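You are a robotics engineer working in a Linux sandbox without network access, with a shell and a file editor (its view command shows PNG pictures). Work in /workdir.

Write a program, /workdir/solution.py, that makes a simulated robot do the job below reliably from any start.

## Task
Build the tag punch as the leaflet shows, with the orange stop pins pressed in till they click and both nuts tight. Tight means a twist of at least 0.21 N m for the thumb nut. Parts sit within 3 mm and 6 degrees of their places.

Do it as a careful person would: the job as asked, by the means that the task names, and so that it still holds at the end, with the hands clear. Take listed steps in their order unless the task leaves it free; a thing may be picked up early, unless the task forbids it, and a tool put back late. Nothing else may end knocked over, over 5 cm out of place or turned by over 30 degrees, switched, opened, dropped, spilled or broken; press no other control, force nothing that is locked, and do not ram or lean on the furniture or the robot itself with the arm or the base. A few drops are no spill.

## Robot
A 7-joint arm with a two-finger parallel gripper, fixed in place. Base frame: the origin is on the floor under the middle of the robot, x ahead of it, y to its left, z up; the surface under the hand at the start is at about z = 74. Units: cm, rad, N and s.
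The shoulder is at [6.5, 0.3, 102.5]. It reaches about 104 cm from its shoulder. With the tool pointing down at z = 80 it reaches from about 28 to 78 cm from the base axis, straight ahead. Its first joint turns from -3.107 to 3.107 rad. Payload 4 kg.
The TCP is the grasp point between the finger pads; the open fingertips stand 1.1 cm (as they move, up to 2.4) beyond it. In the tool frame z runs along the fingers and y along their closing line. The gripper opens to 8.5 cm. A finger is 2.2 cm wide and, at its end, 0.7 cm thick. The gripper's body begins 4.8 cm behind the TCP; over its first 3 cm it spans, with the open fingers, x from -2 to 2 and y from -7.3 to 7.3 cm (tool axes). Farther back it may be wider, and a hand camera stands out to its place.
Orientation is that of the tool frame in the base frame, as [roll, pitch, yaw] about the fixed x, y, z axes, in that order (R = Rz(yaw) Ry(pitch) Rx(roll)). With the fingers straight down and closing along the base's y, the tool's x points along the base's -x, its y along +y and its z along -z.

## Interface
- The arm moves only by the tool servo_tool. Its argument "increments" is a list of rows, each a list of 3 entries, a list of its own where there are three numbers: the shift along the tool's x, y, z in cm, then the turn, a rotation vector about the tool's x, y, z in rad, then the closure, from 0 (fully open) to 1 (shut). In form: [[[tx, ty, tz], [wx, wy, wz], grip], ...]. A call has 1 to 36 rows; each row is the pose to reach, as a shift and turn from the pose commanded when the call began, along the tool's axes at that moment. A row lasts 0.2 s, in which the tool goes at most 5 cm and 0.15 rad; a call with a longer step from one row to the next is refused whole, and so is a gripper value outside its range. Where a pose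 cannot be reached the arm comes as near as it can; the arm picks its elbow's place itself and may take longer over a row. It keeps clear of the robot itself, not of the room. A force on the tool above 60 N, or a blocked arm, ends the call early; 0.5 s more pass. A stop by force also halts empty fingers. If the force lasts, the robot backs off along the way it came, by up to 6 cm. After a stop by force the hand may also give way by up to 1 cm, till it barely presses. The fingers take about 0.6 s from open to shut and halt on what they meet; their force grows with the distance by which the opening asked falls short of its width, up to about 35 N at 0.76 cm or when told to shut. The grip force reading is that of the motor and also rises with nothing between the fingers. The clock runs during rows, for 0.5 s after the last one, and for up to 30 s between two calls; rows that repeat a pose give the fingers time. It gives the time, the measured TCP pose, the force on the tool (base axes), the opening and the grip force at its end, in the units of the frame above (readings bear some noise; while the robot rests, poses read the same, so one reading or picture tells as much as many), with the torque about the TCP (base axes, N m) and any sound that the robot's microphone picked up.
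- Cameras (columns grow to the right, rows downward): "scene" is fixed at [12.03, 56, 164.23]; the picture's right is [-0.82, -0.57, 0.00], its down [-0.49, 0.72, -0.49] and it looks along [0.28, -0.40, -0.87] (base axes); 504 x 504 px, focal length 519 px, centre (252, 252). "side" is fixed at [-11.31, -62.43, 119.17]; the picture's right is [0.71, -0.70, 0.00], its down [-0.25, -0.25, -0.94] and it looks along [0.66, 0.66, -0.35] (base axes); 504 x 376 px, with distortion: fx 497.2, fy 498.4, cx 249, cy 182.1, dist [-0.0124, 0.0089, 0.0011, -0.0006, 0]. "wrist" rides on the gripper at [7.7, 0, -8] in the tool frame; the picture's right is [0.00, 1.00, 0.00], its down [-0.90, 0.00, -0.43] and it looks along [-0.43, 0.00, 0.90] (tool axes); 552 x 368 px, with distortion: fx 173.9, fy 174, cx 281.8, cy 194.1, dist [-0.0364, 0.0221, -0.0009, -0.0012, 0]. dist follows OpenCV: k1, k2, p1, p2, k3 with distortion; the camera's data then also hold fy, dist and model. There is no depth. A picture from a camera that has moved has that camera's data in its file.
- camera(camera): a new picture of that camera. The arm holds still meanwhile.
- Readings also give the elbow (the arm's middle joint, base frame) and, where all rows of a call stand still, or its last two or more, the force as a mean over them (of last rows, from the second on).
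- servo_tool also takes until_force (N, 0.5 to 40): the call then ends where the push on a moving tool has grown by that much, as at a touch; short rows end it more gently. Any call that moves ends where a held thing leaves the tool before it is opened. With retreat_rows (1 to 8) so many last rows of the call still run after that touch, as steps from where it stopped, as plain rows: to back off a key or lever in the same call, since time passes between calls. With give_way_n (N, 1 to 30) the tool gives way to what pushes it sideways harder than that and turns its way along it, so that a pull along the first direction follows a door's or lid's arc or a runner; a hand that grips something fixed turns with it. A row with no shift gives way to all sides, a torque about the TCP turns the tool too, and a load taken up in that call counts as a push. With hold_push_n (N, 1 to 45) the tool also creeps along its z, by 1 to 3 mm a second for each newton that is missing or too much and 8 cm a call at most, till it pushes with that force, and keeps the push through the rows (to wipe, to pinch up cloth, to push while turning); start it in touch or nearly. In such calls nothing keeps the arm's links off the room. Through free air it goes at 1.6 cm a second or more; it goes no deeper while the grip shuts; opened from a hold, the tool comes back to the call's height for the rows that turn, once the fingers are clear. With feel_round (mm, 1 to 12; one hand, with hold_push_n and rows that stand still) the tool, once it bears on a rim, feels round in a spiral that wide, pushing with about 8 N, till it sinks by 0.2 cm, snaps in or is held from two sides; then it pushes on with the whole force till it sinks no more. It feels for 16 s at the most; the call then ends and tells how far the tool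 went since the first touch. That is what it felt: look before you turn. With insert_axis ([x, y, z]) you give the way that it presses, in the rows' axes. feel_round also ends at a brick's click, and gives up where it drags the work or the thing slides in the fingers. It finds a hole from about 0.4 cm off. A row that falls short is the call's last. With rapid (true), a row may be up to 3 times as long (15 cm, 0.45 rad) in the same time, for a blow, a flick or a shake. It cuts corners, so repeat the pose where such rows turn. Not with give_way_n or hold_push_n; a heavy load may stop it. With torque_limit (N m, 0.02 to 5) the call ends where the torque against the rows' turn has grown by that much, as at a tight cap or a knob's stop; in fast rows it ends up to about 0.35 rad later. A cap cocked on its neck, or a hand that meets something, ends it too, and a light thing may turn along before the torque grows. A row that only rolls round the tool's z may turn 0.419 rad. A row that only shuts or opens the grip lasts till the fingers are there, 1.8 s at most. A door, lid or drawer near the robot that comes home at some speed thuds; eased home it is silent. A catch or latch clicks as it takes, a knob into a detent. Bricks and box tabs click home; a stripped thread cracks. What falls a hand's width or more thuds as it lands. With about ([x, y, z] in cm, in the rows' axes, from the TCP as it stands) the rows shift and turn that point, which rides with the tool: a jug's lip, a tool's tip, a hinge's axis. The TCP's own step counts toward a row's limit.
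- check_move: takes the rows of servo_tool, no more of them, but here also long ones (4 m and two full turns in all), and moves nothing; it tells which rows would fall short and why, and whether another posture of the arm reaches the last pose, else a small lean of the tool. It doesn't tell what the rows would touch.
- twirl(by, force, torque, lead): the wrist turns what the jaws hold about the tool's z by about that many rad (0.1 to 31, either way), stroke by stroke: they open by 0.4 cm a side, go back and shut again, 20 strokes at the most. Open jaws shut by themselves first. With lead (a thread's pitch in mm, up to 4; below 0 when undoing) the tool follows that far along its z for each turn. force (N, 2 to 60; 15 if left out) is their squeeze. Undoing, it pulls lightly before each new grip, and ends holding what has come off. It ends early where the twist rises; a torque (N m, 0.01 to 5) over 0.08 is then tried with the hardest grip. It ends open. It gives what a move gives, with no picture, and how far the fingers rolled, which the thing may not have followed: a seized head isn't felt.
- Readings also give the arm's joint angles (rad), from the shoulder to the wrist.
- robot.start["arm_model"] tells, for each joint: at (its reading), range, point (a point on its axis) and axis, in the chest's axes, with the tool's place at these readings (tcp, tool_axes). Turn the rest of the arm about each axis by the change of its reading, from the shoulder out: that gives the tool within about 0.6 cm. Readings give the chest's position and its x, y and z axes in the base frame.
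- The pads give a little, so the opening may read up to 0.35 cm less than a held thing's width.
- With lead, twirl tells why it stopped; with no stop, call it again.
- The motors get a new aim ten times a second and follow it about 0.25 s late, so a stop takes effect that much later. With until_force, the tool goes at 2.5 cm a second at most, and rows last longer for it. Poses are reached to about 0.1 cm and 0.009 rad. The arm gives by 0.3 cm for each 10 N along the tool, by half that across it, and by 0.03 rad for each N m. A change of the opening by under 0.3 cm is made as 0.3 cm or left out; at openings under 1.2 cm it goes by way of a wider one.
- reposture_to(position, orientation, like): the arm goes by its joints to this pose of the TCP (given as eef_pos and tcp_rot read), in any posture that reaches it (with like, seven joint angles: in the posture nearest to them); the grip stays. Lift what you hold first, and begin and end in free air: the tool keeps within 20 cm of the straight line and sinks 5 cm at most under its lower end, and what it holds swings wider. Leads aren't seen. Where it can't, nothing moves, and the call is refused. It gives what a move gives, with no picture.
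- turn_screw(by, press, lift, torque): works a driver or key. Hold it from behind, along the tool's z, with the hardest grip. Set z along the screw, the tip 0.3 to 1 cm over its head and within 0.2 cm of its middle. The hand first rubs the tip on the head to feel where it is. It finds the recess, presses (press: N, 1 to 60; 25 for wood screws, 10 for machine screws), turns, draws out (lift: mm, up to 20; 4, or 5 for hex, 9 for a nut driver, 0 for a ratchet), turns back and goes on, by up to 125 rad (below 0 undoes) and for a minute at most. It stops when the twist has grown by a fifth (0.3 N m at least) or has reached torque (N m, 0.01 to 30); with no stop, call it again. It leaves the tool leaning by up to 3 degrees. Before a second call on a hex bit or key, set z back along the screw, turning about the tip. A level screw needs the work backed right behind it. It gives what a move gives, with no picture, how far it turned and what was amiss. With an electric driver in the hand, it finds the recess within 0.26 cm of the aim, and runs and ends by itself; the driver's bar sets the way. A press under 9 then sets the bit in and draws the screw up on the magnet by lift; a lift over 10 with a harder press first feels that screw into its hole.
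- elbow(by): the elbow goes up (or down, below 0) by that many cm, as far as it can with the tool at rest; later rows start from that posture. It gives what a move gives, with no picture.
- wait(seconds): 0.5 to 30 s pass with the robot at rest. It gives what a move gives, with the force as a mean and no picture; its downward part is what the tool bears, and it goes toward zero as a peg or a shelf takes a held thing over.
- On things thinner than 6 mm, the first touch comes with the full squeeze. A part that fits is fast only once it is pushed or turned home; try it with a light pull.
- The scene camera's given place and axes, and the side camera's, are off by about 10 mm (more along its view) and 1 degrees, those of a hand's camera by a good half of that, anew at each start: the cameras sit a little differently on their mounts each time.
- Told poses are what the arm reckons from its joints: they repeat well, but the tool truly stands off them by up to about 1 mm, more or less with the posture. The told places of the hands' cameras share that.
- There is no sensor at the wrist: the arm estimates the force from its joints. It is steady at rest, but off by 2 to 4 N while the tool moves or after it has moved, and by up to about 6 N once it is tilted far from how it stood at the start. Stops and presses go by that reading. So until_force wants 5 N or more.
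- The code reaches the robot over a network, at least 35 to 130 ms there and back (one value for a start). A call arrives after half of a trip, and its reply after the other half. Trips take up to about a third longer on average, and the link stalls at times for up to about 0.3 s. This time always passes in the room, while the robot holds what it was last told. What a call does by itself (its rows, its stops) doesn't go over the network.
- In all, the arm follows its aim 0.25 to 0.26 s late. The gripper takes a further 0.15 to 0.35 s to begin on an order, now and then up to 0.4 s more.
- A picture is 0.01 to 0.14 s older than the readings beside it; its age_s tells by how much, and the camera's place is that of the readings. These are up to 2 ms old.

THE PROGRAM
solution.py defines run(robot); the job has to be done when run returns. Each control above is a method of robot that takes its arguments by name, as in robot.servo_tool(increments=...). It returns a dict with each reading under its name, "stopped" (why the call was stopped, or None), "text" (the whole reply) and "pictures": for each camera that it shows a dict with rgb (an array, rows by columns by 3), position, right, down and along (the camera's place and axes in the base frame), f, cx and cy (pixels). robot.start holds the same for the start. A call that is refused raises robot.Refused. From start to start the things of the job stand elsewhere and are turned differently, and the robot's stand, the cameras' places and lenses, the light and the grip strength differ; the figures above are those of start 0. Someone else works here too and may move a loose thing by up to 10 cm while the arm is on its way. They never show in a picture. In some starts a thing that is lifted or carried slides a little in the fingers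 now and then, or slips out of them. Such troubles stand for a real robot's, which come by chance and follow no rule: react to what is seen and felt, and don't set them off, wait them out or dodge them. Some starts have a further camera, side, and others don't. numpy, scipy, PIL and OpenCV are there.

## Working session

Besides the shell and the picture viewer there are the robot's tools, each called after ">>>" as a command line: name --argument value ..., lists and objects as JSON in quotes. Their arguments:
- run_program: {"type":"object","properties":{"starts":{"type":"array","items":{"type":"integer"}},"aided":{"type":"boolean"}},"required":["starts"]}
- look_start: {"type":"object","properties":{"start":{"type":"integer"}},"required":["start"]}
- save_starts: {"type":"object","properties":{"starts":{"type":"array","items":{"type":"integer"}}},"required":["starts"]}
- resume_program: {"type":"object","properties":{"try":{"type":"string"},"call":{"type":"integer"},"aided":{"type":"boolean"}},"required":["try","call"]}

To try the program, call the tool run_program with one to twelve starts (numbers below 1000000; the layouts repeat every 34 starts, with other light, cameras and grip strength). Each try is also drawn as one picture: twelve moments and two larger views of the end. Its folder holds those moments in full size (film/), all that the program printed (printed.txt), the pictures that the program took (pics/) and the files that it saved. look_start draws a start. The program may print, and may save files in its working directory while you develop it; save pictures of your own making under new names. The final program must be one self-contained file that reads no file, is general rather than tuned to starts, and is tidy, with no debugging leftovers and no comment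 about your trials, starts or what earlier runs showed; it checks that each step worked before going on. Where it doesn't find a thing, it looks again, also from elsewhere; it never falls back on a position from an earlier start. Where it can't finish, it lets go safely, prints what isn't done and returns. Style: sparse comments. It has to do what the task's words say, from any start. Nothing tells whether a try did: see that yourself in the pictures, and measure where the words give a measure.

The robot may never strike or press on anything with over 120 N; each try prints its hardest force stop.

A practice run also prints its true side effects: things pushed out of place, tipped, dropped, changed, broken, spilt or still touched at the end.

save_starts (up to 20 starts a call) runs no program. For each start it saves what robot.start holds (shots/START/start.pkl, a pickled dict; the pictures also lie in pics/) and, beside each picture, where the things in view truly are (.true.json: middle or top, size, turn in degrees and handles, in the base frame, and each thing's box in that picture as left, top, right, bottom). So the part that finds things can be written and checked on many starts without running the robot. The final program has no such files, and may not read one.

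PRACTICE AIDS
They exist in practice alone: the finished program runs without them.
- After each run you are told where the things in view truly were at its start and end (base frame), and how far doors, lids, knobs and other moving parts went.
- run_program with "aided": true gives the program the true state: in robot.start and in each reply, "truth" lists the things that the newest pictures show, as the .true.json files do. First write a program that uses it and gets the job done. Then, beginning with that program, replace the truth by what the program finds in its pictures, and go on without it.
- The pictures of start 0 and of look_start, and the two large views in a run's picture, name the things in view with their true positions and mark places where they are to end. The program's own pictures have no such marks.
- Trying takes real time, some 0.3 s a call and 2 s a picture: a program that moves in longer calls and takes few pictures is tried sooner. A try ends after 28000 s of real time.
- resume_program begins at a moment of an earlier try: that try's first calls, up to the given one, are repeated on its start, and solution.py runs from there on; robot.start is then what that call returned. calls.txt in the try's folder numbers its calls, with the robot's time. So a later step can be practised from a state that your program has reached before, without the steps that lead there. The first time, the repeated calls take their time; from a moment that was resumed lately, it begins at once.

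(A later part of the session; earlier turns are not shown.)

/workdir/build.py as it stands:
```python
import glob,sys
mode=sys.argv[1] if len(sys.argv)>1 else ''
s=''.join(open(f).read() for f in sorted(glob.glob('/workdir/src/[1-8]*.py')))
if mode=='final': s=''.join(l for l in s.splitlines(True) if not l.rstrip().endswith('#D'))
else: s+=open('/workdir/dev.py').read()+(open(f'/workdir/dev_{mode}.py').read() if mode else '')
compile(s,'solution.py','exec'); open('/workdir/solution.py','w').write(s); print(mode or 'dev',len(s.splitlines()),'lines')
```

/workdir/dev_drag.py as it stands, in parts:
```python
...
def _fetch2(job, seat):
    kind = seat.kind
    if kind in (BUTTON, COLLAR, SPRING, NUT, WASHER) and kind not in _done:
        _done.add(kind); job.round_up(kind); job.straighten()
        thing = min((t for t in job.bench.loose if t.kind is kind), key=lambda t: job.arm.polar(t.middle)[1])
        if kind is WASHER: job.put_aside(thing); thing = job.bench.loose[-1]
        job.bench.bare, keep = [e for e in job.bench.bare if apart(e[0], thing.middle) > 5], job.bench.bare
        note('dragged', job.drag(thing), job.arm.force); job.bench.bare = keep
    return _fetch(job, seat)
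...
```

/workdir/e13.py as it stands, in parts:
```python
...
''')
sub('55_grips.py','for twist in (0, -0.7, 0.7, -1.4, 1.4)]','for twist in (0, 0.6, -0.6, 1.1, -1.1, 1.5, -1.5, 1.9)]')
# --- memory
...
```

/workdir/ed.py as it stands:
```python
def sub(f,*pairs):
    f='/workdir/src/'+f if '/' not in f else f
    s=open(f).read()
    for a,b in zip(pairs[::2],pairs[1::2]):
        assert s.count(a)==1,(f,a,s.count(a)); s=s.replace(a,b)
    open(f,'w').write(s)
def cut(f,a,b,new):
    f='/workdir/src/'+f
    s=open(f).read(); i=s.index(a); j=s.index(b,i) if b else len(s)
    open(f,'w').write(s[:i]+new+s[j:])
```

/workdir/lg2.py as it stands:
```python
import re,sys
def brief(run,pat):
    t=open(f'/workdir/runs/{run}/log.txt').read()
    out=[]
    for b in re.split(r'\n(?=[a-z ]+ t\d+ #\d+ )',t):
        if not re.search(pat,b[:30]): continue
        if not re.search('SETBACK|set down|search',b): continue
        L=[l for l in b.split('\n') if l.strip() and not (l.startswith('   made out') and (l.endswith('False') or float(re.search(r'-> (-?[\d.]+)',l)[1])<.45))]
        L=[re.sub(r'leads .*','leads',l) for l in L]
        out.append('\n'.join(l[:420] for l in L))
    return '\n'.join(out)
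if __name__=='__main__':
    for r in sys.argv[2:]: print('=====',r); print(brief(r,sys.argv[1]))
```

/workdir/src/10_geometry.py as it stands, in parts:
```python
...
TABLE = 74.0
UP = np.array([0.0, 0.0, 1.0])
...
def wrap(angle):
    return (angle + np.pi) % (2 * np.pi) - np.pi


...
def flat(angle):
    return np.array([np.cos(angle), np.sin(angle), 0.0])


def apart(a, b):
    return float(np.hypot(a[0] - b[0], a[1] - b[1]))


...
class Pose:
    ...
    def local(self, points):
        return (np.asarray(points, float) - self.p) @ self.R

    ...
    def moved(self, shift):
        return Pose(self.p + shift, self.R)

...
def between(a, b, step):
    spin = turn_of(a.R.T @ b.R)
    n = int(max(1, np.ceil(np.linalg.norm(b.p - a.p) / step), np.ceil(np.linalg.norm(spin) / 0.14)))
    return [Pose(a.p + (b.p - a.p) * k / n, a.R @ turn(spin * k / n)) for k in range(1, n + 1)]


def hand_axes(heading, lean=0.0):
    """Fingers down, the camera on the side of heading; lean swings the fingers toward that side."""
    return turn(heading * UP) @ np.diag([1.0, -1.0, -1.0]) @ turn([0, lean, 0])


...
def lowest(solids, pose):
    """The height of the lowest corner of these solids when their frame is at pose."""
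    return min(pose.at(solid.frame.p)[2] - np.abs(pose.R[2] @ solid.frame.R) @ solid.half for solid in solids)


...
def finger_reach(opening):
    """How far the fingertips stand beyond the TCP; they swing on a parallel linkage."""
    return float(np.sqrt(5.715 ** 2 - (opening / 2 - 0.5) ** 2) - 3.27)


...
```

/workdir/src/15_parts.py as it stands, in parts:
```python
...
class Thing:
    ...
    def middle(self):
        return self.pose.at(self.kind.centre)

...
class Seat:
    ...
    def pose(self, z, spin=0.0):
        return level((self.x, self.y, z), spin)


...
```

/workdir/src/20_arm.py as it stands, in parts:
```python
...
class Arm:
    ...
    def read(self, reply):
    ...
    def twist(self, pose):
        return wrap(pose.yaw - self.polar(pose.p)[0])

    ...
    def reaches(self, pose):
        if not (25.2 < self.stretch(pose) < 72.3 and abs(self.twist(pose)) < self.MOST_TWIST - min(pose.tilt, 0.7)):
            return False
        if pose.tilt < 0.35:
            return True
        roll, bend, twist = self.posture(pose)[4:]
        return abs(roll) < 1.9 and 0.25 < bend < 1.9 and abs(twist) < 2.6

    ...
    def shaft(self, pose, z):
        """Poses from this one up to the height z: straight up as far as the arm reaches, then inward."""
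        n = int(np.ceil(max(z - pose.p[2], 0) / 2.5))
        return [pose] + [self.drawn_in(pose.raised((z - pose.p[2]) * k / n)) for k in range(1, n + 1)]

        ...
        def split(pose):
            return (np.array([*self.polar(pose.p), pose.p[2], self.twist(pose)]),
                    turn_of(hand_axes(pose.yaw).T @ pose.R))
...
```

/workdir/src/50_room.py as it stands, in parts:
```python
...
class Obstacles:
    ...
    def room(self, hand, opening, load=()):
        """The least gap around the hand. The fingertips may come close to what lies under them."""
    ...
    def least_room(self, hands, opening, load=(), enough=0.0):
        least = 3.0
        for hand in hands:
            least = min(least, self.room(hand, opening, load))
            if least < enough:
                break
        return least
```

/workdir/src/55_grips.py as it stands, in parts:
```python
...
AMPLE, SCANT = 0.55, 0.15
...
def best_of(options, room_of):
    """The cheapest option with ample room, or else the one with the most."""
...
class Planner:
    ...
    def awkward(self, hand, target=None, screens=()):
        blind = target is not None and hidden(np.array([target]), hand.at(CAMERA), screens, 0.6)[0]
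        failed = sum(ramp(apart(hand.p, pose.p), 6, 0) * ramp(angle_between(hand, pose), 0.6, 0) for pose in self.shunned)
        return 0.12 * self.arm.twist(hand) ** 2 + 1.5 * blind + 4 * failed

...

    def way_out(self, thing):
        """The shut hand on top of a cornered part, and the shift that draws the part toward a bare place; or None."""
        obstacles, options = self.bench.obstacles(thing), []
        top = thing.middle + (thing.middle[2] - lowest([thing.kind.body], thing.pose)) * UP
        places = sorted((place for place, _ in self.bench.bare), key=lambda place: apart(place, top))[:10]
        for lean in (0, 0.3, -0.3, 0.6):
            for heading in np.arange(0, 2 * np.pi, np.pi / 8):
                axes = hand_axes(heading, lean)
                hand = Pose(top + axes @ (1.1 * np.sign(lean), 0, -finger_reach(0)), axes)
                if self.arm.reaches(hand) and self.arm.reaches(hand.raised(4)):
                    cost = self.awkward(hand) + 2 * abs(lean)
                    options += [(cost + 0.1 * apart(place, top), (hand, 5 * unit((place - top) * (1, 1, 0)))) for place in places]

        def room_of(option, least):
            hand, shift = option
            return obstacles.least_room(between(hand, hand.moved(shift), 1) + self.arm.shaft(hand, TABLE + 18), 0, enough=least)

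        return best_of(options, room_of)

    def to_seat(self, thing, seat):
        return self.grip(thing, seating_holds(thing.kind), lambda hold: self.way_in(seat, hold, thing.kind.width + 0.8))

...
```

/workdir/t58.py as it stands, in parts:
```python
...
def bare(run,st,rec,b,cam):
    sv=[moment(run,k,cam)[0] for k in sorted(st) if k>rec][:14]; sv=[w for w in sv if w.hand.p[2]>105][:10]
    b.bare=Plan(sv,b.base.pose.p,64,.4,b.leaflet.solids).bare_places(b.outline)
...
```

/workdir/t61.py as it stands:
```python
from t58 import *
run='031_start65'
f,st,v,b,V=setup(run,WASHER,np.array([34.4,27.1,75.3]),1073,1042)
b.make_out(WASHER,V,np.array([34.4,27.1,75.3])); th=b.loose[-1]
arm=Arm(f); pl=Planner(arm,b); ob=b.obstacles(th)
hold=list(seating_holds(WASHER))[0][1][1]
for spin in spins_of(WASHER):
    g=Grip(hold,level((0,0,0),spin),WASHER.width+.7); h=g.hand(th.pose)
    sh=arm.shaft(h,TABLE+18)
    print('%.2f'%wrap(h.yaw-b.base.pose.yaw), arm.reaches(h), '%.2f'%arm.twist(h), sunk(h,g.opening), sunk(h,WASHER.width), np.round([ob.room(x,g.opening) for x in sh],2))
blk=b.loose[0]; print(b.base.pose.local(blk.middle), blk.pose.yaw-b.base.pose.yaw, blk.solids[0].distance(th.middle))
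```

```bash
cd /workdir; python3 - <<'E' | tail -32
s=open('/workdir/t61.py').read().split("hold=list")[0]+'''
bare(run,st,1042,b,v.camera)
top=th.middle+.2*UP
print([b.base.pose.local(p)[:2].round() for p in sorted((p for p,_ in b.bare),key=lambda p:apart(p,top))[:10]])
for heading in np.arange(0,2*np.pi,np.pi/8):
    axes=hand_axes(heading); h=Pose(top+axes@(0,0,-finger_reach(0)),axes)
    print('%.2f'%wrap(heading-b.base.pose.yaw),arm.reaches(h),np.round([ob.room(x,0) for x in arm.shaft(h,TABLE+18)],2))
'''
exec(s)
E
```

```text
   made out 0.62 [34.1 26.8 74.2] -> 0.99 [34.15 26.86 74.2 ] [ 0. -0.  1.] True
   made out 0.47 [39.6 31.6 82.2] -> 0.00 [39.6  31.55 82.2 ] [ 0.81 -0.59  0.07] True
   made out 0.36 [36.6 27.8 80.2] -> 0.39 [36.34 27.95 80.18] [-0.74 -0.62  0.26] False
[array([ 3., 14.]), array([ 6., 12.]), array([-22.,  14.]), array([ 5., 16.]), array([ 8., 10.]), array([-24.,  11.]), array([-4., -9.]), array([ 8., 14.]), array([ 1., -9.]), array([10., 12.])]
-2.26 True [-0.97 -0.01  0.47  1.91  3.    3.    3.    3.  ]
-1.86 True [-0.19  0.68  1.67  2.66  3.    3.    3.    3.  ]
-1.47 True [-0.98  0.84  2.58  3.    3.    3.    3.    3.  ]
-1.08 True [0.18 0.87 1.42 2.24 3.   3.   3.   3.  ]
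-0.69 True [-0.54 -0.01  0.18  1.72  3.    3.    3.    3.  ]
-0.29 True [-1.98 -0.54  0.01  1.63  2.83  3.    3.    3.  ]
0.10 True [-2.15 -1.01  0.01  1.79  2.99  3.    3.    3.  ]
0.49 True [-1.86 -0.13  0.14  1.58  2.8   3.    3.    3.  ]
0.88 True [-0.97 -0.01  0.47  1.91  3.    3.    3.    3.  ]
1.28 False [0.2  0.68 1.67 2.66 3.   3.   3.   3.  ]
1.67 False [0.41 0.9  2.58 3.   3.   3.   3.   3.  ]
2.06 True [0.18 0.87 1.42 2.24 3.   3.   3.   3.  ]
2.45 True [-0.54 -0.01  0.18  1.72  3.    3.    3.    3.  ]
2.85 True [-1.98 -0.54  0.01  1.63  2.83  3.    3.    3.  ]
-3.04 True [-2.15 -1.01  0.01  1.79  2.99  3.    3.    3.  ]
-2.65 True [-1.86 -0.13  0.14  1.58  2.8   3.    3.    3.  ]
```

```bash
cd /workdir; python3 - <<'E'
from ed import *
cut('55_grips.py','    def way_out(self, thing):','    def to_seat(','''    def way_out(self, thing):
        """The shut hand on top of a cornered part, and the shift that draws the part into the open; or None."""
        obstacles, floor = self.bench.obstacles(thing), lowest([thing.kind.body], thing.pose)
        top, hands, shifts = thing.middle + (thing.middle[2] - floor) * UP, [], []
        walls = obstacles.points[(obstacles.points[:, 2] > floor + 0.2) & (obstacles.points[:, 2] < floor + 8)]
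        for angle in np.arange(0, 2 * np.pi, np.pi / 12):
            end = (top + 4 * flat(angle))[:2]
            edge = cv2.pointPolygonTest(self.bench.outline, end.tolist(), True)
            if edge > 2.5:
                shifts.append((-np.linalg.norm(walls[:, :2] - end, axis=1).min(initial=6), 4 * flat(angle)))
            for lean in (0, 0.2, -0.2, 0.4, -0.4, 0.6):
                axes = hand_axes(angle, lean)
                hand = Pose(top + axes @ (1.1 * np.sign(lean), 0, -finger_reach(0)), axes)
                if self.arm.reaches(hand) and obstacles.least_room(self.arm.shaft(hand, TABLE + 18), 0, enough=SCANT) > SCANT:
                    hands.append((self.awkward(hand) + 2 * abs(lean), hand))
        return best_of([(a + b, (hand, shift)) for a, hand in hands for b, shift in sorted(shifts, key=score_of)[:6]],
                       lambda way, least: obstacles.least_room(between(way[0], way[0].moved(way[1]), 0.5), 0, enough=least))

''')
sub('/workdir/dev_drag.py','''        job.bench.bare, keep = [e for e in job.bench.bare if apart(e[0], thing.middle) > 5], job.bench.bare
''','','; job.bench.bare = keep','')
E
python3 build.py drag; python3 - <<'E' | tail -1
s=open('/workdir/t61.py').read().split("hold=list")[0]+'''
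t0=time.time(); w=pl.way_out(th); print(w and (w[0].p,w[0].tilt,arm.twist(w[0]),w[1]@b.base.pose.R),time.time()-t0)
'''
exec(s)
E
```

```text
drag 1940 lines
(array([34.149, 26.855, 76.823]), 1.4901161193847656e-08, 0.5467538154631848, array([ 3.251,  2.331, -0.   ])) 1.2819750308990479
```

>>> run_program --starts '[74,75,76,77]'

```text
start 74: the program ran to its end; ended at 1439 s after 930 calls; force stops 0; side effects: none; picture: runs/032_start74/film.png
truly, at the start (base frame, cm): punch base middle [38.9, 42.5, 80.1], turned -45.0 degrees; die plate middle [20.5, 66.3, 75.6], turned 44.0 degrees; stripper plate middle [56.2, 19.5, 75.6], turned 43.0 degrees; punch plate middle [15.1, 71.9, 75.6], turned 44.0 degrees; head plate middle [65.0, 6.9, 75.2], turned -94.0 degrees; die button middle [27.0, 28.1, 74.9], turned -174.0 degrees; hole punch middle [34.7, 35.8, 76.4], turned -50.0 degrees; die button middle [40.7, 55.8, 74.9], turned 35.0 degrees; hole punch middle [48.7, 50.2, 76.4], turned 66.0 degrees; die button middle [9.2, 58.6, 74.9], turned 104.0 degrees; hole punch middle [53.0, 44.5, 76.4], turned -38.0 degrees; spacer collar middle [32.5, 57.5, 74.4], turned -31.0 degrees; rubber spring middle [33.3, 29.5, 75.2], turned 144.0 degrees; washer middle [33.8, 64.7, 75.3], turned -43.0 degrees; spacer collar middle [54.4, 40.0, 74.4], turned -32.0 degrees; rubber spring middle [18.6, 44.2, 75.2], turned 45.0 degrees
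truly, at the end (base frame, cm): punch base middle [39.0, 42.5, 80.1], turned -45.0 degrees; die plate middle [38.6, 42.1, 76.6], turned 135.0 degrees; stripper plate middle [38.5, 42.1, 78.2], turned 135.0 degrees; punch plate middle [38.6, 42.1, 81.4], turned 135.0 degrees; head plate middle [38.5, 42.1, 83.4], turned -45.0 degrees; die button middle [38.5, 42.1, 76.1], turned -161.0 degrees; hole punch middle [35.6, 45.1, 80.4], turned -6.0 degrees; die button middle [35.6, 45.0, 76.1], turned -58.0 degrees; hole punch middle [38.6, 42.1, 80.4], turned 65.0 degrees; die button middle [41.5, 39.1, 76.1], turned 131.0 degrees; hole punch middle [41.5, 39.2, 80.4], turned 10.0 degrees; spacer collar middle [33.0, 47.6, 77.4], turned -47.0 degrees; rubber spring middle [33.1, 47.6, 79.8], turned 148.0 degrees; washer middle [33.0, 47.6, 84.2], turned -42.0 degrees; spacer collar middle [44.1, 36.6, 77.4], turned -17.0 degrees; rubber spring middle [44.0, 36.6, 79.8], turned 15.0 degrees
Setback: let go on the posts.
Setback: let go on the posts.
Setback: the hole punch slipped out of the fingers.
Setback: the fingers did not get the washer.
The tag punch is built.

start 75: the program ran to its end; ended at 2335 s after 1468 calls; force stops 1, the hardest at 60 N; side effects: none; picture: runs/032_start75/film.png
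truly, at the start (base frame, cm): punch base middle [39.7, 47.2, 80.1], turned -42.0 degrees; die plate middle [18.9, 66.0, 75.6], turned 47.0 degrees; stripper plate middle [56.6, 19.6, 75.6], turned 33.0 degrees; punch plate middle [13.2, 71.3, 75.6], turned 47.0 degrees; head plate middle [80.4, 22.8, 74.6], turned 47.0 degrees; die button middle [48.3, 52.1, 74.9], turned -150.0 degrees; hole punch middle [40.5, 25.3, 76.4], turned 5.0 degrees; die button middle [31.3, 43.6, 74.9], turned 115.0 degrees; hole punch middle [48.5, 37.1, 76.4], turned -66.0 degrees; die button middle [40.6, 62.2, 74.9], turned -94.0 degrees; hole punch middle [38.8, 30.2, 76.4], turned -47.0 degrees; spacer collar middle [23.7, 58.7, 74.4], turned -156.0 degrees; rubber spring middle [27.8, 37.3, 75.2], turned 112.0 degrees; washer middle [32.2, 70.1, 75.3], turned -59.0 degrees; spacer collar middle [53.0, 48.9, 74.4], turned 127.0 degrees; rubber spring middle [10.6, 52.8, 75.2], turned 54.0 degrees
truly, at the end (base frame, cm): punch base middle [39.7, 47.2, 80.1], turned -42.0 degrees; die plate middle [39.3, 46.8, 76.6], turned 137.0 degrees; stripper plate middle [39.3, 46.8, 78.2], turned 138.0 degrees; punch plate middle [39.3, 46.8, 81.4], turned 137.0 degrees; head plate middle [39.3, 46.8, 83.4], turned 138.0 degrees; die button middle [36.2, 49.6, 76.1], turned 138.0 degrees; hole punch middle [42.4, 44.0, 80.4], turned 67.0 degrees; die button middle [39.3, 46.7, 76.1], turned 110.0 degrees; hole punch middle [36.2, 49.7, 80.4], turned -78.0 degrees; die button middle [42.4, 43.9, 76.1], turned -163.0 degrees; hole punch middle [39.3, 46.8, 80.4], turned -45.0 degrees; spacer collar middle [45.1, 41.5, 77.4], turned -175.0 degrees; rubber spring middle [33.5, 52.1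, 79.8], turned 98.0 degrees; washer middle [33.5, 52.0, 84.2], turned -57.0 degrees; spacer collar middle [33.5, 52.0, 77.4], turned 121.0 degrees; rubber spring middle [45.1, 41.5, 79.8], turned -64.0 degrees
Setback: the stop pin slipped out of the fingers.
Setback: the stop pin is not where it was seen.
Setback: the stop pin did not go in.
Setback: let go on the posts.
Setback: let go on the posts.
Setback: the rubber spring slipped out of the fingers.
The tag punch is built.

start 76: the program ran to its end; ended at 1339 s after 910 calls; force stops 0; side effects: none; picture: runs/032_start76/film.png
truly, at the start (base frame, cm): punch base middle [39.1, 48.3, 80.1], turned -42.0 degrees; die plate middle [18.0, 72.6, 75.6], turned 42.0 degrees; stripper plate middle [61.2, 27.7, 75.6], turned 53.0 degrees; punch plate middle [12.7, 78.4, 75.6], turned 42.0 degrees; head plate middle [60.1, 11.8, 74.6], turned -168.0 degrees; die button middle [24.5, 63.7, 74.9], turned -1.0 degrees; hole punch middle [27.3, 47.0, 76.4], turned 76.0 degrees; die button middle [23.9, 48.9, 74.9], turned 61.0 degrees; hole punch middle [34.3, 28.9, 76.4], turned 92.0 degrees; die button middle [48.9, 21.5, 74.9], turned 47.0 degrees; hole punch middle [46.4, 18.1, 76.4], turned -57.0 degrees; spacer collar middle [47.6, 54.0, 74.4], turned 60.0 degrees; rubber spring middle [15.5, 46.6, 75.2], turned -13.0 degrees; washer middle [26.9, 71.3, 75.3], turned -42.0 degrees; spacer collar middle [53.6, 49.4, 74.4], turned -54.0 degrees; rubber spring middle [26.6, 55.5, 75.2], turned -79.0 degrees
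truly, at the end (base frame, cm): punch base middle [39.1, 48.3, 80.1], turned -42.0 degrees; die plate middle [38.7, 47.9, 76.6], turned 138.0 degrees; stripper plate middle [38.7, 47.8, 78.2], turned 137.0 degrees; punch plate middle [38.7, 47.9, 81.4], turned 138.0 degrees; head plate middle [38.7, 47.9, 83.4], turned -43.0 degrees; die button middle [38.7, 47.9, 76.1], turned -1.0 degrees; hole punch middle [35.6, 50.7, 80.4], turned 108.0 degrees; die button middle [35.6, 50.7, 76.1], turned -71.0 degrees; hole punch middle [38.8, 47.9, 80.4], turned 94.0 degrees; die button middle [41.8, 45.1, 76.1], turned 156.0 degrees; hole punch middle [41.8, 45.1, 80.4], turned 7.0 degrees; spacer collar middle [32.9, 53.1, 77.4], turned 46.0 degrees; rubber spring middle [44.5, 42.7, 79.8], turned -40.0 degrees; washer middle [32.9, 53.1, 84.2], turned -57.0 degrees; spacer collar middle [44.4, 42.6, 77.4], turned -60.0 degrees; rubber spring middle [32.9, 53.1, 79.8], turned -149.0 degrees
Setback: let go on the posts.
Setback: let go on the posts.
Setback: the fingers did not get the washer.
The tag punch is built.

start 77: the program ran to its end; ended at 2213 s after 1300 calls; force stops 0; side effects: none; picture: runs/032_start77/film.png
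truly, at the start (base frame, cm): punch base middle [26.5, 44.4, 80.1], turned 144.0 degrees; die plate middle [5.6, 59.3, 75.6], turned 38.0 degrees; stripper plate middle [49.4, 14.3, 75.6], turned 28.0 degrees; punch plate middle [0.7, 65.4, 75.6], turned 38.0 degrees; head plate middle [48.7, 3.7, 75.8], turned -165.0 degrees; die button middle [16.6, 40.4, 74.9], turned -131.0 degrees; hole punch middle [28.2, 24.1, 76.4], turned -6.0 degrees; die button middle [14.9, 37.1, 74.9], turned -42.0 degrees; hole punch middle [45.7, 33.5, 76.4], turned -143.0 degrees; die button middle [11.3, 35.3, 74.9], turned 11.0 degrees; hole punch middle [41.5, 31.9, 76.4], turned -59.0 degrees; spacer collar middle [10.0, 46.2, 74.4], turned -91.0 degrees; rubber spring middle [40.6, 38.8, 75.2], turned -132.0 degrees; washer middle [29.0, 62.1, 75.3], turned -70.0 degrees; spacer collar middle [18.7, 62.5, 74.4], turned -103.0 degrees; rubber spring middle [50.3, 45.9, 75.2], turned -32.0 degrees
truly, at the end (base frame, cm): punch base middle [26.5, 44.4, 80.1], turned 144.0 degrees; die plate middle [26.9, 44.9, 76.6], turned 144.0 degrees; stripper plate middle [26.9, 44.9, 78.2], turned 144.0 degrees; punch plate middle [26.9, 44.9, 81.4], turned 144.0 degrees; head plate middle [26.9, 44.9, 83.4], turned -36.0 degrees; die button middle [30.2, 42.4, 76.1], turned -90.0 degrees; hole punch middle [26.9, 44.9, 80.4], turned 28.0 degrees; die button middle [26.9, 44.9, 76.1], turned -36.0 degrees; hole punch middle [23.5, 47.4, 80.4], turned -90.0 degrees; die button middle [23.5, 47.4, 76.1], turned -169.0 degrees; hole punch middle [30.2, 42.4, 80.4], turned -4.0 degrees; spacer collar middle [20.6, 49.6, 77.4], turned -129.0 degrees; rubber spring middle [33.2, 40.3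, 79.8], turned -124.0 degrees; washer middle [33.2, 40.3, 84.2], turned -30.0 degrees; spacer collar middle [33.2, 40.3, 77.4], turned -79.0 degrees; rubber spring middle [20.6, 49.6, 79.8], turned -52.0 degrees
Setback: the die button slipped out of the fingers.
Setback: the die plate slipped out of the fingers.
Setback: the die plate slipped out of the fingers.
Setback: let go on the posts.
Setback: a die plate is nowhere to be seen.
Setback: the stripper plate slipped out of the fingers.
Setback: let go on the posts.
Setback: the punch plate slipped out of the fingers.
Setback: the hole punch slipped out of the fingers.
The tag punch is built.
```

```bash
cd /workdir; for s in 74 75 76 77; do echo == $s; grep -A3 '  drag ' runs/032_start$s/log.txt | grep -v '^--\|leads\|search at' | cut -c1-150 | grep -v "^at \|^  spin"; grep -o 'TILTED.*\|draw off.\{60\}\|END.*' runs/032_start$s/log.txt; done
```

```text
== 74
  drag [27.  28.1 74.9] [-1.   3.9  0. ] tilt 0.0 down -0.54 F[-2. -1.  6.]
dragged True [-2.6  1.3 -1. ]

  drag [54.4 39.9 74.4] [4. 0. 0.] tilt 0.0 down -0.57 F[-2. -2.  5.]
dragged True [-0.3  0.7 -2.3]

  drag [33.3 29.5 75.2] [-3.9  1.   0. ] tilt 0.0 down -0.56 F[-2. -3.  7.]
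dragged True [-1.2 -1.9 -2.4]

  drag [22.5 38.8 74.2] [1.  3.9 0. ] tilt 0.0 down -0.59 F[-1. -2.  8.]
dragged True [-1.7 -1.7 -1.5]
base [0.95, 0.95] [38.542 42.035 73.984] -0.785
leaflet 0.99 [54.4 53.3 74.5] -0.83
  drag [15.7 49.3 74.8] [4. 0. 0.] tilt 0.0 down -0.58 F[-1. -4.  6.]
dragged True [-0.2 -1.6 -2.7]
base [0.93, 0.93] [38.54  42.039 73.982] -0.785
leaflet 1.00 [54.4 53.3 74.5] -0.83
TILTED 2.9 [ 0.8  3.1 -5.8] [-0.02, 0.3, 0.2]
TILTED -0.52 [-4.9 -1.4 -4.9] [0.21, -0.3, -0.02]
END real 2081 s, calls 930, MB 246
== 75
  drag [31.3 43.6 74.9] [-3.9  1.   0. ] tilt 0.0 down -0.54 F[-0. -2.  9.]
dragged True [ 1.   0.2 -0.4]

  drag [48.6 47.6 74.9] [2.8 2.8 0. ] tilt 0.0 down 0.30 F[-0.  0.  6.]
base [0.91, 0.9] [39.259 46.697 74.013] -0.74
leaflet 0.96 [63.3 54.3 74.6] -0.64
base[0.90 [ 0.02 -0.  ] -0.000] mount [0.357 0.105 0.479] [0.001 0.005 0.005]
  drag [20.2 46.8 74.4] [4. 0. 0.] tilt 0.0 down -0.58 F[ 0. -0.  5.]
dragged True [0.7 1.2 0. ]

  drag [27.8 37.2 75.2] [4. 0. 0.] tilt 0.0 down -0.54 F[ 1. -1.  6.]
dragged True [ 0.6  0.2 -0.2]
base [0.89, 0.89] [39.291 46.695 73.981] -0.74
leaflet 0.99 [63.4 54.4 74.4] -0.64
  drag [23.3 43.5 74.2] [4. 0. 0.] tilt 0.0 down -0.61 F[2. 0. 6.]
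dragged True [ 1.1  0.2 -0.2]
base [0.95, 0.95] [39.31  46.697 73.986] -0.74
leaflet 0.96 [63.3 54.4 74.5] -0.64
  drag [46.1 56.7 74.7] [4. 0. 0.] tilt 0.0 down -0.57 F[-0. -2.  6.]
dragged True [ 1.3  1.1 -0.4]
base [0.9, 0.9] [39.323 46.676 73.991] -0.739
leaflet 0.93 [63.4 54.4 74.5] -0.64
TILTED 2.61 [ 3.8  2.3 -5.7] [-0.54, 0.64, -0.23]
TILTED -1.94 [ 0.7 -0.5 -7.3] [-0.4, 0.16, 0.08]
draw off [ 0.05 -0.05  1.  ]   spin 3.14 twist 1.5 hold[0.66 [-0. -0
END real 3380 s, calls 1468, MB 246
== 76
  drag [49.  21.5 74.9] [ 2.  -3.5  0. ] tilt 0.0 down -0.53 F[-2. -1.  8.]
dragged True [-1.4  0.2 -0.6]

  drag [47.6 54.  74.4] [0. 4. 0.] tilt 0.0 down -0.55 F[-2. -1.  6.]
dragged True [-1.  -0.7 -0.5]

  drag [15.5 46.5 75.2] [4. 0. 0.] tilt 0.0 down -0.54 F[-2. -0.  5.]
dragged True [-0.8  0.8 -1.7]
base [0.89, 0.89] [38.669 47.819 73.983] -0.738
leaflet 0.77 [60.3 56.1 74.4] -0.66
  drag [ 6.7 60.6 74.2] [4. 0. 0.] tilt 0.0 down -0.59 F[-0. -1.  5.]
dragged True [-0.2  0.9  0.1]
base [0.93, 0.93] [38.678 47.819 73.991] -0.738
leaflet 0.84 [60.3 56.2 74.2] -0.66
  drag [29.5 41.7 74.7] [-3.5  2.   0. ] tilt 0.0 down -0.55 F[-1. -2.  7.]
dragged True [-2.1  0.2 -0.4]
base [0.94, 0.94] [38.692 47.812 73.968] -0.737
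leaflet 0.86 [60.3 56.2 74.2] -0.66
TILTED 3.72 [-0.1  1.5 -5.9] [-0.21, -0.15, -0.16]
TILTED -0.97 [-1.6  0.1 -3.5] [0.12, -0.4, -0.15]
draw off [0.1 0.  1. ]   spin 3.14 twist 1.4 hold[0.96 [ 0.08 -0.02 
END real 2076 s, calls 910, MB 237
== 77
  drag [11.3 35.2 74.9] [-3.5  2.   0. ] tilt 0.0 down -1.08 F[-0. -0.  1.]
dragged True [ 0.4  0.8 -1.2]

  drag [10.  46.1 74.4] [0. 4. 0.] tilt 0.0 down -0.59 F[-0.  0.  6.]
dragged True [-0.7 -0.1 -1.6]

  drag [40.6 38.8 75.2] [3.5 2.  0. ] tilt 0.0 down -0.55 F[-2. -2.  6.]
dragged True [-0.3  0.  -0.7]
base [0.93, 0.93] [26.884 44.863 73.983] 2.507
leaflet 0.99 [43.6 59.6 74.5] -0.81
  drag [65.3 25.7 74.2] [4. 0. 0.] tilt 0.0 down -0.63 F[-3. -2.  6.]
dragged True [-0.2 -0.5 -1. ]
base [0.98, 0.98] [26.881 44.866 74.002] 2.507
leaflet 0.99 [43.6 59.6 74.6] -0.81
  drag [20.  25.9 74.7] [4. 0. 0.] tilt 0.0 down -0.57 F[-0. -2.  7.]
dragged True [-0.8  0.3  0.6]
base [0.97, 0.96] [26.887 44.851 73.993] 2.507
leaflet 0.97 [43.6 59.6 74.5] -0.81
TILTED 0.61 [ 1.3  2.5 -4.4] [0.11, 0.03, -0.1]
TILTED -0.9 [ 0.4  1.3 -3. ] [-0.07, -0.16, 0.42]
draw off [0.   0.01 1.  ]   spin 0.00 twist 1.4 hold[0.97 [ 0.07 -0.
END real 3159 s, calls 1300, MB 235
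```

```bash
cd /workdir; python3 - <<'E'
import re,numpy as np
for s in (74,75,76,77):
    t=open(f'runs/032_start{s}/log.txt').read()
    for m in re.finditer(r'  drag \[(.*?)\] \[(.*?)\]',t):
        a=np.array(m[1].split(),float); d=np.array(m[2].split(),float); seg=t[m.end():m.end()+6000]
        seg=re.split(r'\n(?:die|stop|spacer|rubber|washer|thumb|strip|punch|hole|head)[a-z ]* t\d+',seg)[0]
        P=[np.array(x.split(),float) for x in re.findall(r'-> [\d.]+ \[(.*?)\] \[.*?\] True',seg)]+[np.array(x.split(),float) for x in re.findall(r'\nat \[(.*?)\]',seg)]
        p=min(P,key=lambda p:np.linalg.norm((p-a-d/2)[:2])) if P else a*0
        print(s,a,d,(p-a).round(1))
E
python3 lg2.py 'washer' 032_start74 032_start76 | grep -v 'search at\|^base\|^leaf\|^   pin' | cut -c1-260
```

```text
74 [27.  28.1 74.9] [-1.   3.9  0. ] [-0.5  3.3  1.6]
74 [54.4 39.9 74.4] [4. 0. 0.] [3.7 0.2 0.5]
74 [33.3 29.5 75.2] [-3.9  1.   0. ] [-0.7  0.3  2.3]
74 [22.5 38.8 74.2] [1.  3.9 0. ] [11.3 25.8  0.9]
74 [15.7 49.3 74.8] [4. 0. 0.] [ 2.   0.  -0.8]
75 [31.3 43.6 74.9] [-3.9  1.   0. ] [-3.9  1.1  0. ]
75 [48.6 47.6 74.9] [2.8 2.8 0. ] [ 1.1  1.  -0.2]
75 [20.2 46.8 74.4] [4. 0. 0.] [3.9 0.  0. ]
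75 [27.8 37.2 75.2] [4. 0. 0.] [ 0.2  0.  -1.2]
75 [23.3 43.5 74.2] [4. 0. 0.] [ 8.9 26.5  0.9]
75 [46.1 56.7 74.7] [4. 0. 0.] [ 3.9  0.1 -0.7]
76 [49.  21.5 74.9] [ 2.  -3.5  0. ] [ 1.8 -3.5  0. ]
76 [47.6 54.  74.4] [0. 4. 0.] [-0.   3.8  0.8]
76 [15.5 46.5 75.2] [4. 0. 0.] [11.1  8.9 -1.2]
76 [ 6.7 60.6 74.2] [4. 0. 0.] [20.2 10.7  0.9]
76 [29.5 41.7 74.7] [-3.5  2.   0. ] [-3.4  2.  -0.7]
77 [11.3 35.2 74.9] [-3.5  2.   0. ] [3.4 1.5 2. ]
77 [10.  46.1 74.4] [0. 4. 0.] [-0.   3.8  0.5]
77 [40.6 38.8 75.2] [3.5 2.  0. ] [ 0.4  0.1 -1.2]
77 [65.3 25.7 74.2] [4. 0. 0.] [-36.4  36.4   0.9]
77 [20.  25.9 74.7] [4. 0. 0.] [15.  24.1 -0.7]
===== 032_start74
washer t1007 #646 at [38.2 60.5 75.1] lean 0.0/0.0 along 0.0 gap 0.70 twist -0.0 [1.00 [ 0.02  0.02 -0.  ]] [0.96 [ 0.01  0.01 -0.  ]] [0.90 [ 0.  0. -0.]] open 2.31 held [0.01 0.   0.04]
  set down at [22.5 38.8 74. ] tilt 0.0 twist 0.0 hold[0.98 [-0.02 -0.01 -0.  ] [-0.001  0.001 -0.   ] | 0.98 [-0.   -0.    0.02] -0.00] down -0.00 F[-3. -3.  7.]
  drag [22.5 38.8 74.2] [1.  3.9 0. ] tilt 0.0 down -0.59 F[-1. -2.  8.]
dragged True [-1.7 -1.7 -1.5]
at [33.8 64.6 75.1] lean 0.0/0.0 along 0.0 gap 0.70 twist -0.4 [1.00 [ 0.05  0.01 -0.  ]] [0.97 [-0.    0.02 -0.  ]] [0.92 [ 0.01  0.02 -0.  ]] open 2.4 held [0.08 0.   0.04]
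  spin 1.57 twist -0.3 hold[0.81 [-0.06 -0.01 -0.  ] [-0.005 -0.005  0.   ] | 0.79 [-0.   -0.01  0.07] -0.02] base[1.00 [0.01 0.01] 0.000] (0.1 0.4 -3.4 F1)->10.47 F[ 0. -1.  2.] seen[0.72 0.61 [-0.03  0.   -0.02]] 
washer t1143 #737 base [0.95, 0.95] [38.546 42.037 74.001] -0.786
at [23.6 41.4 75.1] lean 0.0/0.0 along 0.0 gap 0.70 twist -0.1 [0.81 [-0.18  0.47 -0.  ]] [0.47 [ 0.06  0.12 -0.  ]] [0.35 [ 0.15  0.15 -0.  ]] 
  SETBACK #777 the fingers did not get the washer ['mean force: [-1.66, -1.11, 0.37]']
washer t1258 #808 leads
   made out 0.87 [23.1 41.4 74.2] -> 1.00 [23.18 41.51 74.2 ] [-0. -0.  1.] True
at [23.2 41.5 74. ] lean 0.0/0.0 along 0.0 gap 0.70 twist 0.7 [1.00 [-0.   -0.02 -0.  ]] [1.00 [ 0.01  0.02 -0.  ]] [0.97 [ 0.01  0.01 -0.  ]] open 2.36 held [0.   0.   0.02]
  spin 1.57 twist 0.0 hold[0.82 [-0.   -0.01  0.  ] [0.    0.005 0.   ] | 0.80 [-0.01 -0.01  0.  ] 0.02] base[1.00 [-0.02  0.  ] -0.001] (-0.3 -0.1 -3.0 F0)->10.45 F[-1. -0.  0.] seen[0.86 0.55 [ 0.01  0.   -0.02]] 
===== 032_start76
washer t929 #629 at [31.3 67.2 75.1] lean 0.0/0.0 along -0.4 gap 0.70 twist -0.2 [1.00 [ 0.03  0.04 -0.  ]] [0.96 [0.01 0.   0.  ]] [0.95 [-0.01 -0.01  0.  ]] open 2.32 held [ 0.02  0.   -0.01]
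  set down at [ 6.7 60.6 74. ] tilt 0.0 twist 0.0 hold[0.89 [-0.04 -0.04 -0.  ] [ 0.001 -0.002  0.   ] | 0.87 [-0.01 -0.04  0.04] -0.01] down 0.04 F[-0. -1.  6.]
  drag [ 6.7 60.6 74.2] [4. 0. 0.] tilt 0.0 down -0.59 F[-0. -1.  5.]
dragged True [-0.2  0.9  0.1]
at [26.9 71.3 75.1] lean 0.2/0.2 along 0.8 gap 0.70 twist -0.2 [1.00 [ 0.02 -0.02 -0.  ]] [0.94 [ 0.01 -0.    0.  ]] [0.92 [-0.01 -0.01  0.  ]] open 2.32 held [-0.02  0.   -0.03]
  spin 1.57 twist -0.3 hold[0.80 [ 0.01 -0.03  0.  ] [ 0.003  0.004 -0.   ] | 0.82 [ 0.   -0.03 -0.  ] 0.01] base[0.99 [0.01 0.  ] 0.001] (-0.2 0.5 -3.0 F1)->10.47 F[-1.  0.  1.] seen[0.87 0.36 [-0.02  0.01 -0.02]] 
washer t1052 #717 base [0.95, 0.96] [38.686 47.798 73.995] -0.737
at [10.6 60.4 75.1] lean 0.0/0.0 along 0.0 gap 0.70 twist 0.1 [0.66 [-0.08  0.64 -0.  ]] [0.46 [ 0.01  0.13 -0.  ]] [0.38 [ 0.02  0.19 -0.  ]] 
  SETBACK #757 the fingers did not get the washer ['mean force: [-0.78, -0.43, 0.93]']
washer t1160 #787 leads
   made out 0.85 [10.4 60.5 74.2] -> 0.98 [10.55 60.62 74.2 ] [-0. -0.  1.] True
at [10.6 60.6 74. ] lean 0.0/0.0 along 0.0 gap 0.70 twist -0.7 [1.00 [-0.   -0.01 -0.  ]] [1.00 [ 0.01 -0.   -0.  ]] [1.00 [-0.01  0.01  0.  ]] open 2.41 held [-0.05  0.    0.02]
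  spin 1.57 twist -0.0 hold[0.84 [-0.02 -0.03  0.  ] [0.001 0.015 0.   ] | 0.87 [-0.01 -0.04  0.02] 0.04] base[0.95 [-0.04  0.03] 0.001] (-0.5 -0.0 -2.5 F0)->10.41 F[-1. -0.  0.] seen[0.84 0.28 [-0.01  0.01 -0.06]] 
```

```bash
cd /workdir; python3 lg2.py 'stop pin' 032_start75 | grep -v '^base\|^leaf\|^   pin' | cut -c1-520; grep -o '{#[0-9]* stops so far: 1 stopped[^}]*}' runs/032_start75/log.txt | head -2; python3 lg2.py 'die plate' 032_start77 | grep -v '^base\|^leaf\|^   pin' | cut -c1-300
```

```text
===== 032_start75
stop pin t256 #167 at [63.1 42.4 77.6] lean 0.1/0.1 along 0.2 gap 0.70 twist -0.1 [0.97 [ 0.03 -0.06 -0.  ]] [0.78 [0.01 0.1  0.  ]] [0.77 [ 0.01 -0.01  0.  ]] open 1.41 held [-0.01  0.    0.04]
  spin 1.83 twist 0.2 {#178 heard: thud stopped in row 15: the held thing left the tool; the commanded pose is now the measured one} 
  SETBACK #179 the stop pin slipped out of the fingers ['mean force: [0.85, 0.46, 0.96]']
stop pin t326 #210 leads
  search at [44.7 46.7 86. ] #211
   made out 0.69 [48.5 47.5 75.2] -> 0.77 [48.64 47.57 74.88] [-0.03  0.03 -1.  ] True
   made out 0.49 [39.2 51.7 80.2] -> 0.50 [39.1  52.01 79.14] [ 0.34 -0.07  0.94] True
   made out 0.34 [38.5 52.2 78.7] -> 0.46 [38.82 52.08 79.1 ] [ 0. -0.  1.] True
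at [53.  48.8 74. ] lean 0.0/0.0 along 0.0 gap 0.70 twist -0.0 [0.98 [ 0.03  0.   -0.  ]] [0.98 [ 0. -0.  0.]] [0.93 [ 0.01  0.01 -0.  ]] open 2.37 held [0.11 0.   0.02]
  set down at [20.1 46.7 74. ] tilt 0.0 twist 0.0 hold[0.77 [-0.07  0.02 -0.  ] [-0.006 -0.01   0.   ] | 0.81 [0.01 0.02 0.08] -0.03] down 0.01 F[-1. -1.  5.]
  drag [48.6 47.6 74.9] [2.8 2.8 0. ] tilt 0.0 down 0.30 F[-0.  0.  6.]
leads
  search at [48.6 47.6 74.9] #281
   made out 0.86 [49.6 48.6 75.2] -> 0.59 [49.74 48.64 74.69] [-0.75 -0.66  0.  ] True
at [51.  49.8 74.7] lean 0.0/-1.6 along -0.7 gap 0.70 twist -0.1 [0.58 [ 0.01 -0.   -0.  ]] [0.49 [-0.  0. -0.]] 
  SETBACK #294 the stop pin is not where it was seen []
stop pin t553 #324 leads
  search at [49.7 48.6 74.7] #325
   made out 0.78 [54.6 42.3 74.7] -> 0.74 [54.74 42.31 74.69] [-0.86 -0.5   0.  ] True
at [56.2 43.2 74.7] lean 0.3/-1.3 along -0.3 gap 0.70 twist -0.2 [0.68 [-0.  0. -0.]] [0.64 [ 0.01 -0.   -0.  ]] [0.62 [ 0.06 -0.12 -0.  ]] open 1.41 held [ 0.03  0.   -0.06]
  set down at [64.1  0.3 74.7] tilt 1.6 twist -2.1 down 0.00 F[1. 0. 7.]
   made out 0.74 [64.5  1.8 74.7] -> 0.68 [64.64  1.81 74.69] [-0.45 -0.89 -0.  ] True
at [65.4  3.3 74.7] lean 0.5/1.1 along 0.2 gap 0.70 twist -2.1 [0.68 [-0.01  0.01  0.  ]] [0.70 [ 0.01 -0.   -0.  ]] [0.71 [-0.02  0.02 -0.  ]] open 1.37 held [0.01 0.   0.03]
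  set down at [64.9  1.9 74. ] tilt 0.0 twist 1.5 hold[0.93 [-0.01 -0.01  0.  ] [-0.003 -0.018 -0.   ] | 0.93 [ 0.01 -0.   -0.05] -0.02] down -0.15 F[-1. -2.  5.]
unwind [-0.845, 1.698, -1.435, 0.974, 0.476, 1.328, 1.656]
at [64.9  1.9 74. ] lean 0.0/0.0 along 0.0 gap 0.70 twist -0.1 [0.92 [ 0.14 -0.03 -0.  ]] [0.66 [ 0.01 -0.   -0.  ]] [0.60 [ 0.11 -0.   -0.  ]] open 1.37 held [0.17 0.   0.01]
  spin 1.57 twist -0.0 hold[0.61 [ 0.01 -0.03  0.  ] [ 0.001  0.015 -0.   ] | 0.66 [-0.1  -0.02 -0.1 ] 0.07] base[0.95 [ 0.01 -0.05] -0.000] base[1.00 [-0.02  0.03] 0.001] <0.01 0.01 -0.01 F[-2. -0.  3.]><-0.00 0.01 -0.01 F[-2. -1.  7.]><-0.00 0.01 -0.01 F[-3. -2. 10.]><-0.00 0.02 -0.02 F[-4. -4. 15.]><-0.00 0.01 -0.02 F[-4. -4. 18.]><-0.00 0.01 -0.02 F[-5. -5. 22.]><-0.00 0.04 -0.10 F[-4. -4. 22.]><-0.00 0.04 -0.10 
  SETBACK #527 the stop pin did not go in []
stop pin t937 #570 leads
  search at [39.4 52.1 74.7] #571
  search at [46.7 63.1 79.2] #579
  search at [74.7 42.1 79.7] #587
  search at [80.2 40.9 74.7] #595
  search at [54.7 94.9 77.2] #603
  search at [59.9 94.9 75.2] #611
  search at [64.4  1.9 75.2] #619
   made out 0.39 [64.4  1.8 75.2] -> 0.67 [64.48  1.87 74.84] [ 0.01  0.01 -1.  ] True
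unwind [-0.422, 1.084, -0.988, 1.211, 0.878, 1.274, 1.396]
at [64.5  1.9 76.5] lean 1.1/-1.1 along -0.4 gap 0.70 twist -1.3 [0.84 [-0.    0.   -0.01]] [0.82 [-0.    0.   -0.01]] [0.82 [-0.01 -0.    0.  ]] open 1.41 held [ 0.04  0.   -0.03]
  set down at [67.2 -6.  74.9] tilt 1.6 twist -2.0 down 0.04 F[-1. -0.  7.]
   made out 0.81 [67.7 -4.6 74.7] -> 0.63 [67.92 -4.55 74.69] [0.43 0.9  0.  ] True
at [67.2 -6.1 74.7] lean 0.5/1.1 along 0.2 gap 0.70 twist 1.2 [0.68 [-0.03  0.   -0.  ]] [0.66 [-0.11  0.05 -0.  ]] [0.62 [-0.   -0.01 -0.  ]] open 1.41 held [-0.03  0.   -0.04]
  set down at [68.1 -4.5 74. ] tilt 0.0 twist 1.1 hold[0.96 [ 0.01 -0.    0.  ] [ 0.001 -0.014 -0.   ] | 0.93 [ 0.03 -0.   -0.03] -0.02] down 0.07 F[-1. -2.  5.]
unwind [-1.058, 1.473, -1.044, 1.389, -0.063, 0.684, 1.794]
at [68.1 -4.5 74. ] lean 0.0/0.0 along 0.0 gap 0.70 twist 0.1 [0.98 [-0.07  0.04 -0.  ]] [0.93 [-0.02 -0.    0.  ]] [0.80 [ 0.01 -0.01 -0.  ]] open 1.37 held [-0.06  0.    0.08]
  spin 1.57 twist -0.0 hold[0.81 [-0.02 -0.01 -0.  ] [0.002 0.005 0.   ] | 0.81 [-0.02 -0.01  0.01] 0.01] base[0.94 [-0.01 -0.01] 0.000] base[0.97 [0.03 0.  ] 0.000] <-0.02 0.01 -0.20 F[-2. -2.  3.]><-0.03 -0.01 -0.25 F[-1. -0.  4.]><-0.04 0.00 -0.28 F[-3. -2.  7.]><-0.03 0.00 -0.37 F[-4. -3. 11.]><-0.02 0.01 -0.41 F[-5. -3. 13.]><-0.02 0.03 -0.48 F[-5. -3. 16.]><0.01 0.06 -0.51 F[-5. -3. 18.]><0.02 0.06 -0.53 F[-5. 
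===== 032_start77
die plate t413 #250 at [ 5.6 59.2 75.2] lean 0.0/0.0 along 0.0 gap 0.70 twist -0.9 [1.00 [-0.03  0.   -0.  ]] [1.00 [ 0.02 -0.01 -0.  ]] [0.99 [-0.02 -0.    0.  ]] open 4.0 held [ 0.01  0.   -0.  ]
{#260 stopped in row 7: the held thing left the tool; the commanded pose is now the measured one} 
  SETBACK #261 the die plate slipped out of the fingers ['mean force: [0.51, 0.48, -0.67]']
die plate t476 #291 leads
  search at [ 6.1 58.6 75.6] #292
   made out 0.86 [ 5.7 58.2 75.4] -> 0.99 [ 6.1  58.62 75.61] [-0.  0.  1.] True
at [ 6.1 58.6 75.2] lean 0.0/0.0 along 0.0 gap 0.70 twist -0.9 [1.00 [ 0.01 -0.03 -0.03]] [1.00 [-0.01 -0.02  0.02]] [1.00 [-0.01  0.02  0.01]] open 4.0 held [0.01 0.   0.04]
  spin 0.00 twist 1.4 {#311 heard: thud stopped in row 11: the held thing left the tool; the commanded pose is now the measured one} 
  SETBACK #312 the die plate slipped out of the fingers ['mean force: [-0.95, 1.12, -0.08]']
die plate t569 #342 leads
  search at [13.6 58.  75. ] #343
   made out 0.82 [13.2 57.6 74.4] -> 0.99 [13.56 58.04 75.02] [ 0.27 -0.13  0.95] True
at [13.5 58.1 74.6] lean 0.3/0.0 along 0.0 gap 0.70 twist -0.3 [1.00 [ 0.03 -0.02 -0.04]] [1.00 [ 0.01  0.01 -0.  ]] [1.00 [-0.01 -0.01 -0.01]] open 4.0 held [-0.  0. -0.]
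  spin 0.00 twist 1.4 hold[0.88 [ 0.02 -0.04 -0.  ] [-0.008 -0.003 -0.002] | 0.88 [ 0.02 -0.04 -0.01] -0.00] base[0.92 [0.   0.01] -0.002] (-0.1 0.2 -2.7 F-3)->10.24 F[ 0. -0. -4.] (0.5 -0.3 -2.6 F-3)->8.03 F[ 1.  2. -4.] TILTED 0.61 [ 1.3  2.5 -4.4] [0.11, 0.03, -0.1]
  SETBACK #373 let go on the posts ['mean force: [0.59, 0.75, -1.37]']
die plate t686 #404 leads
  search at [26.9 45.2 84.5] #405
  search at [81.4 57.7 78.4] #413
  SETBACK #421 a die plate is nowhere to be seen []
```

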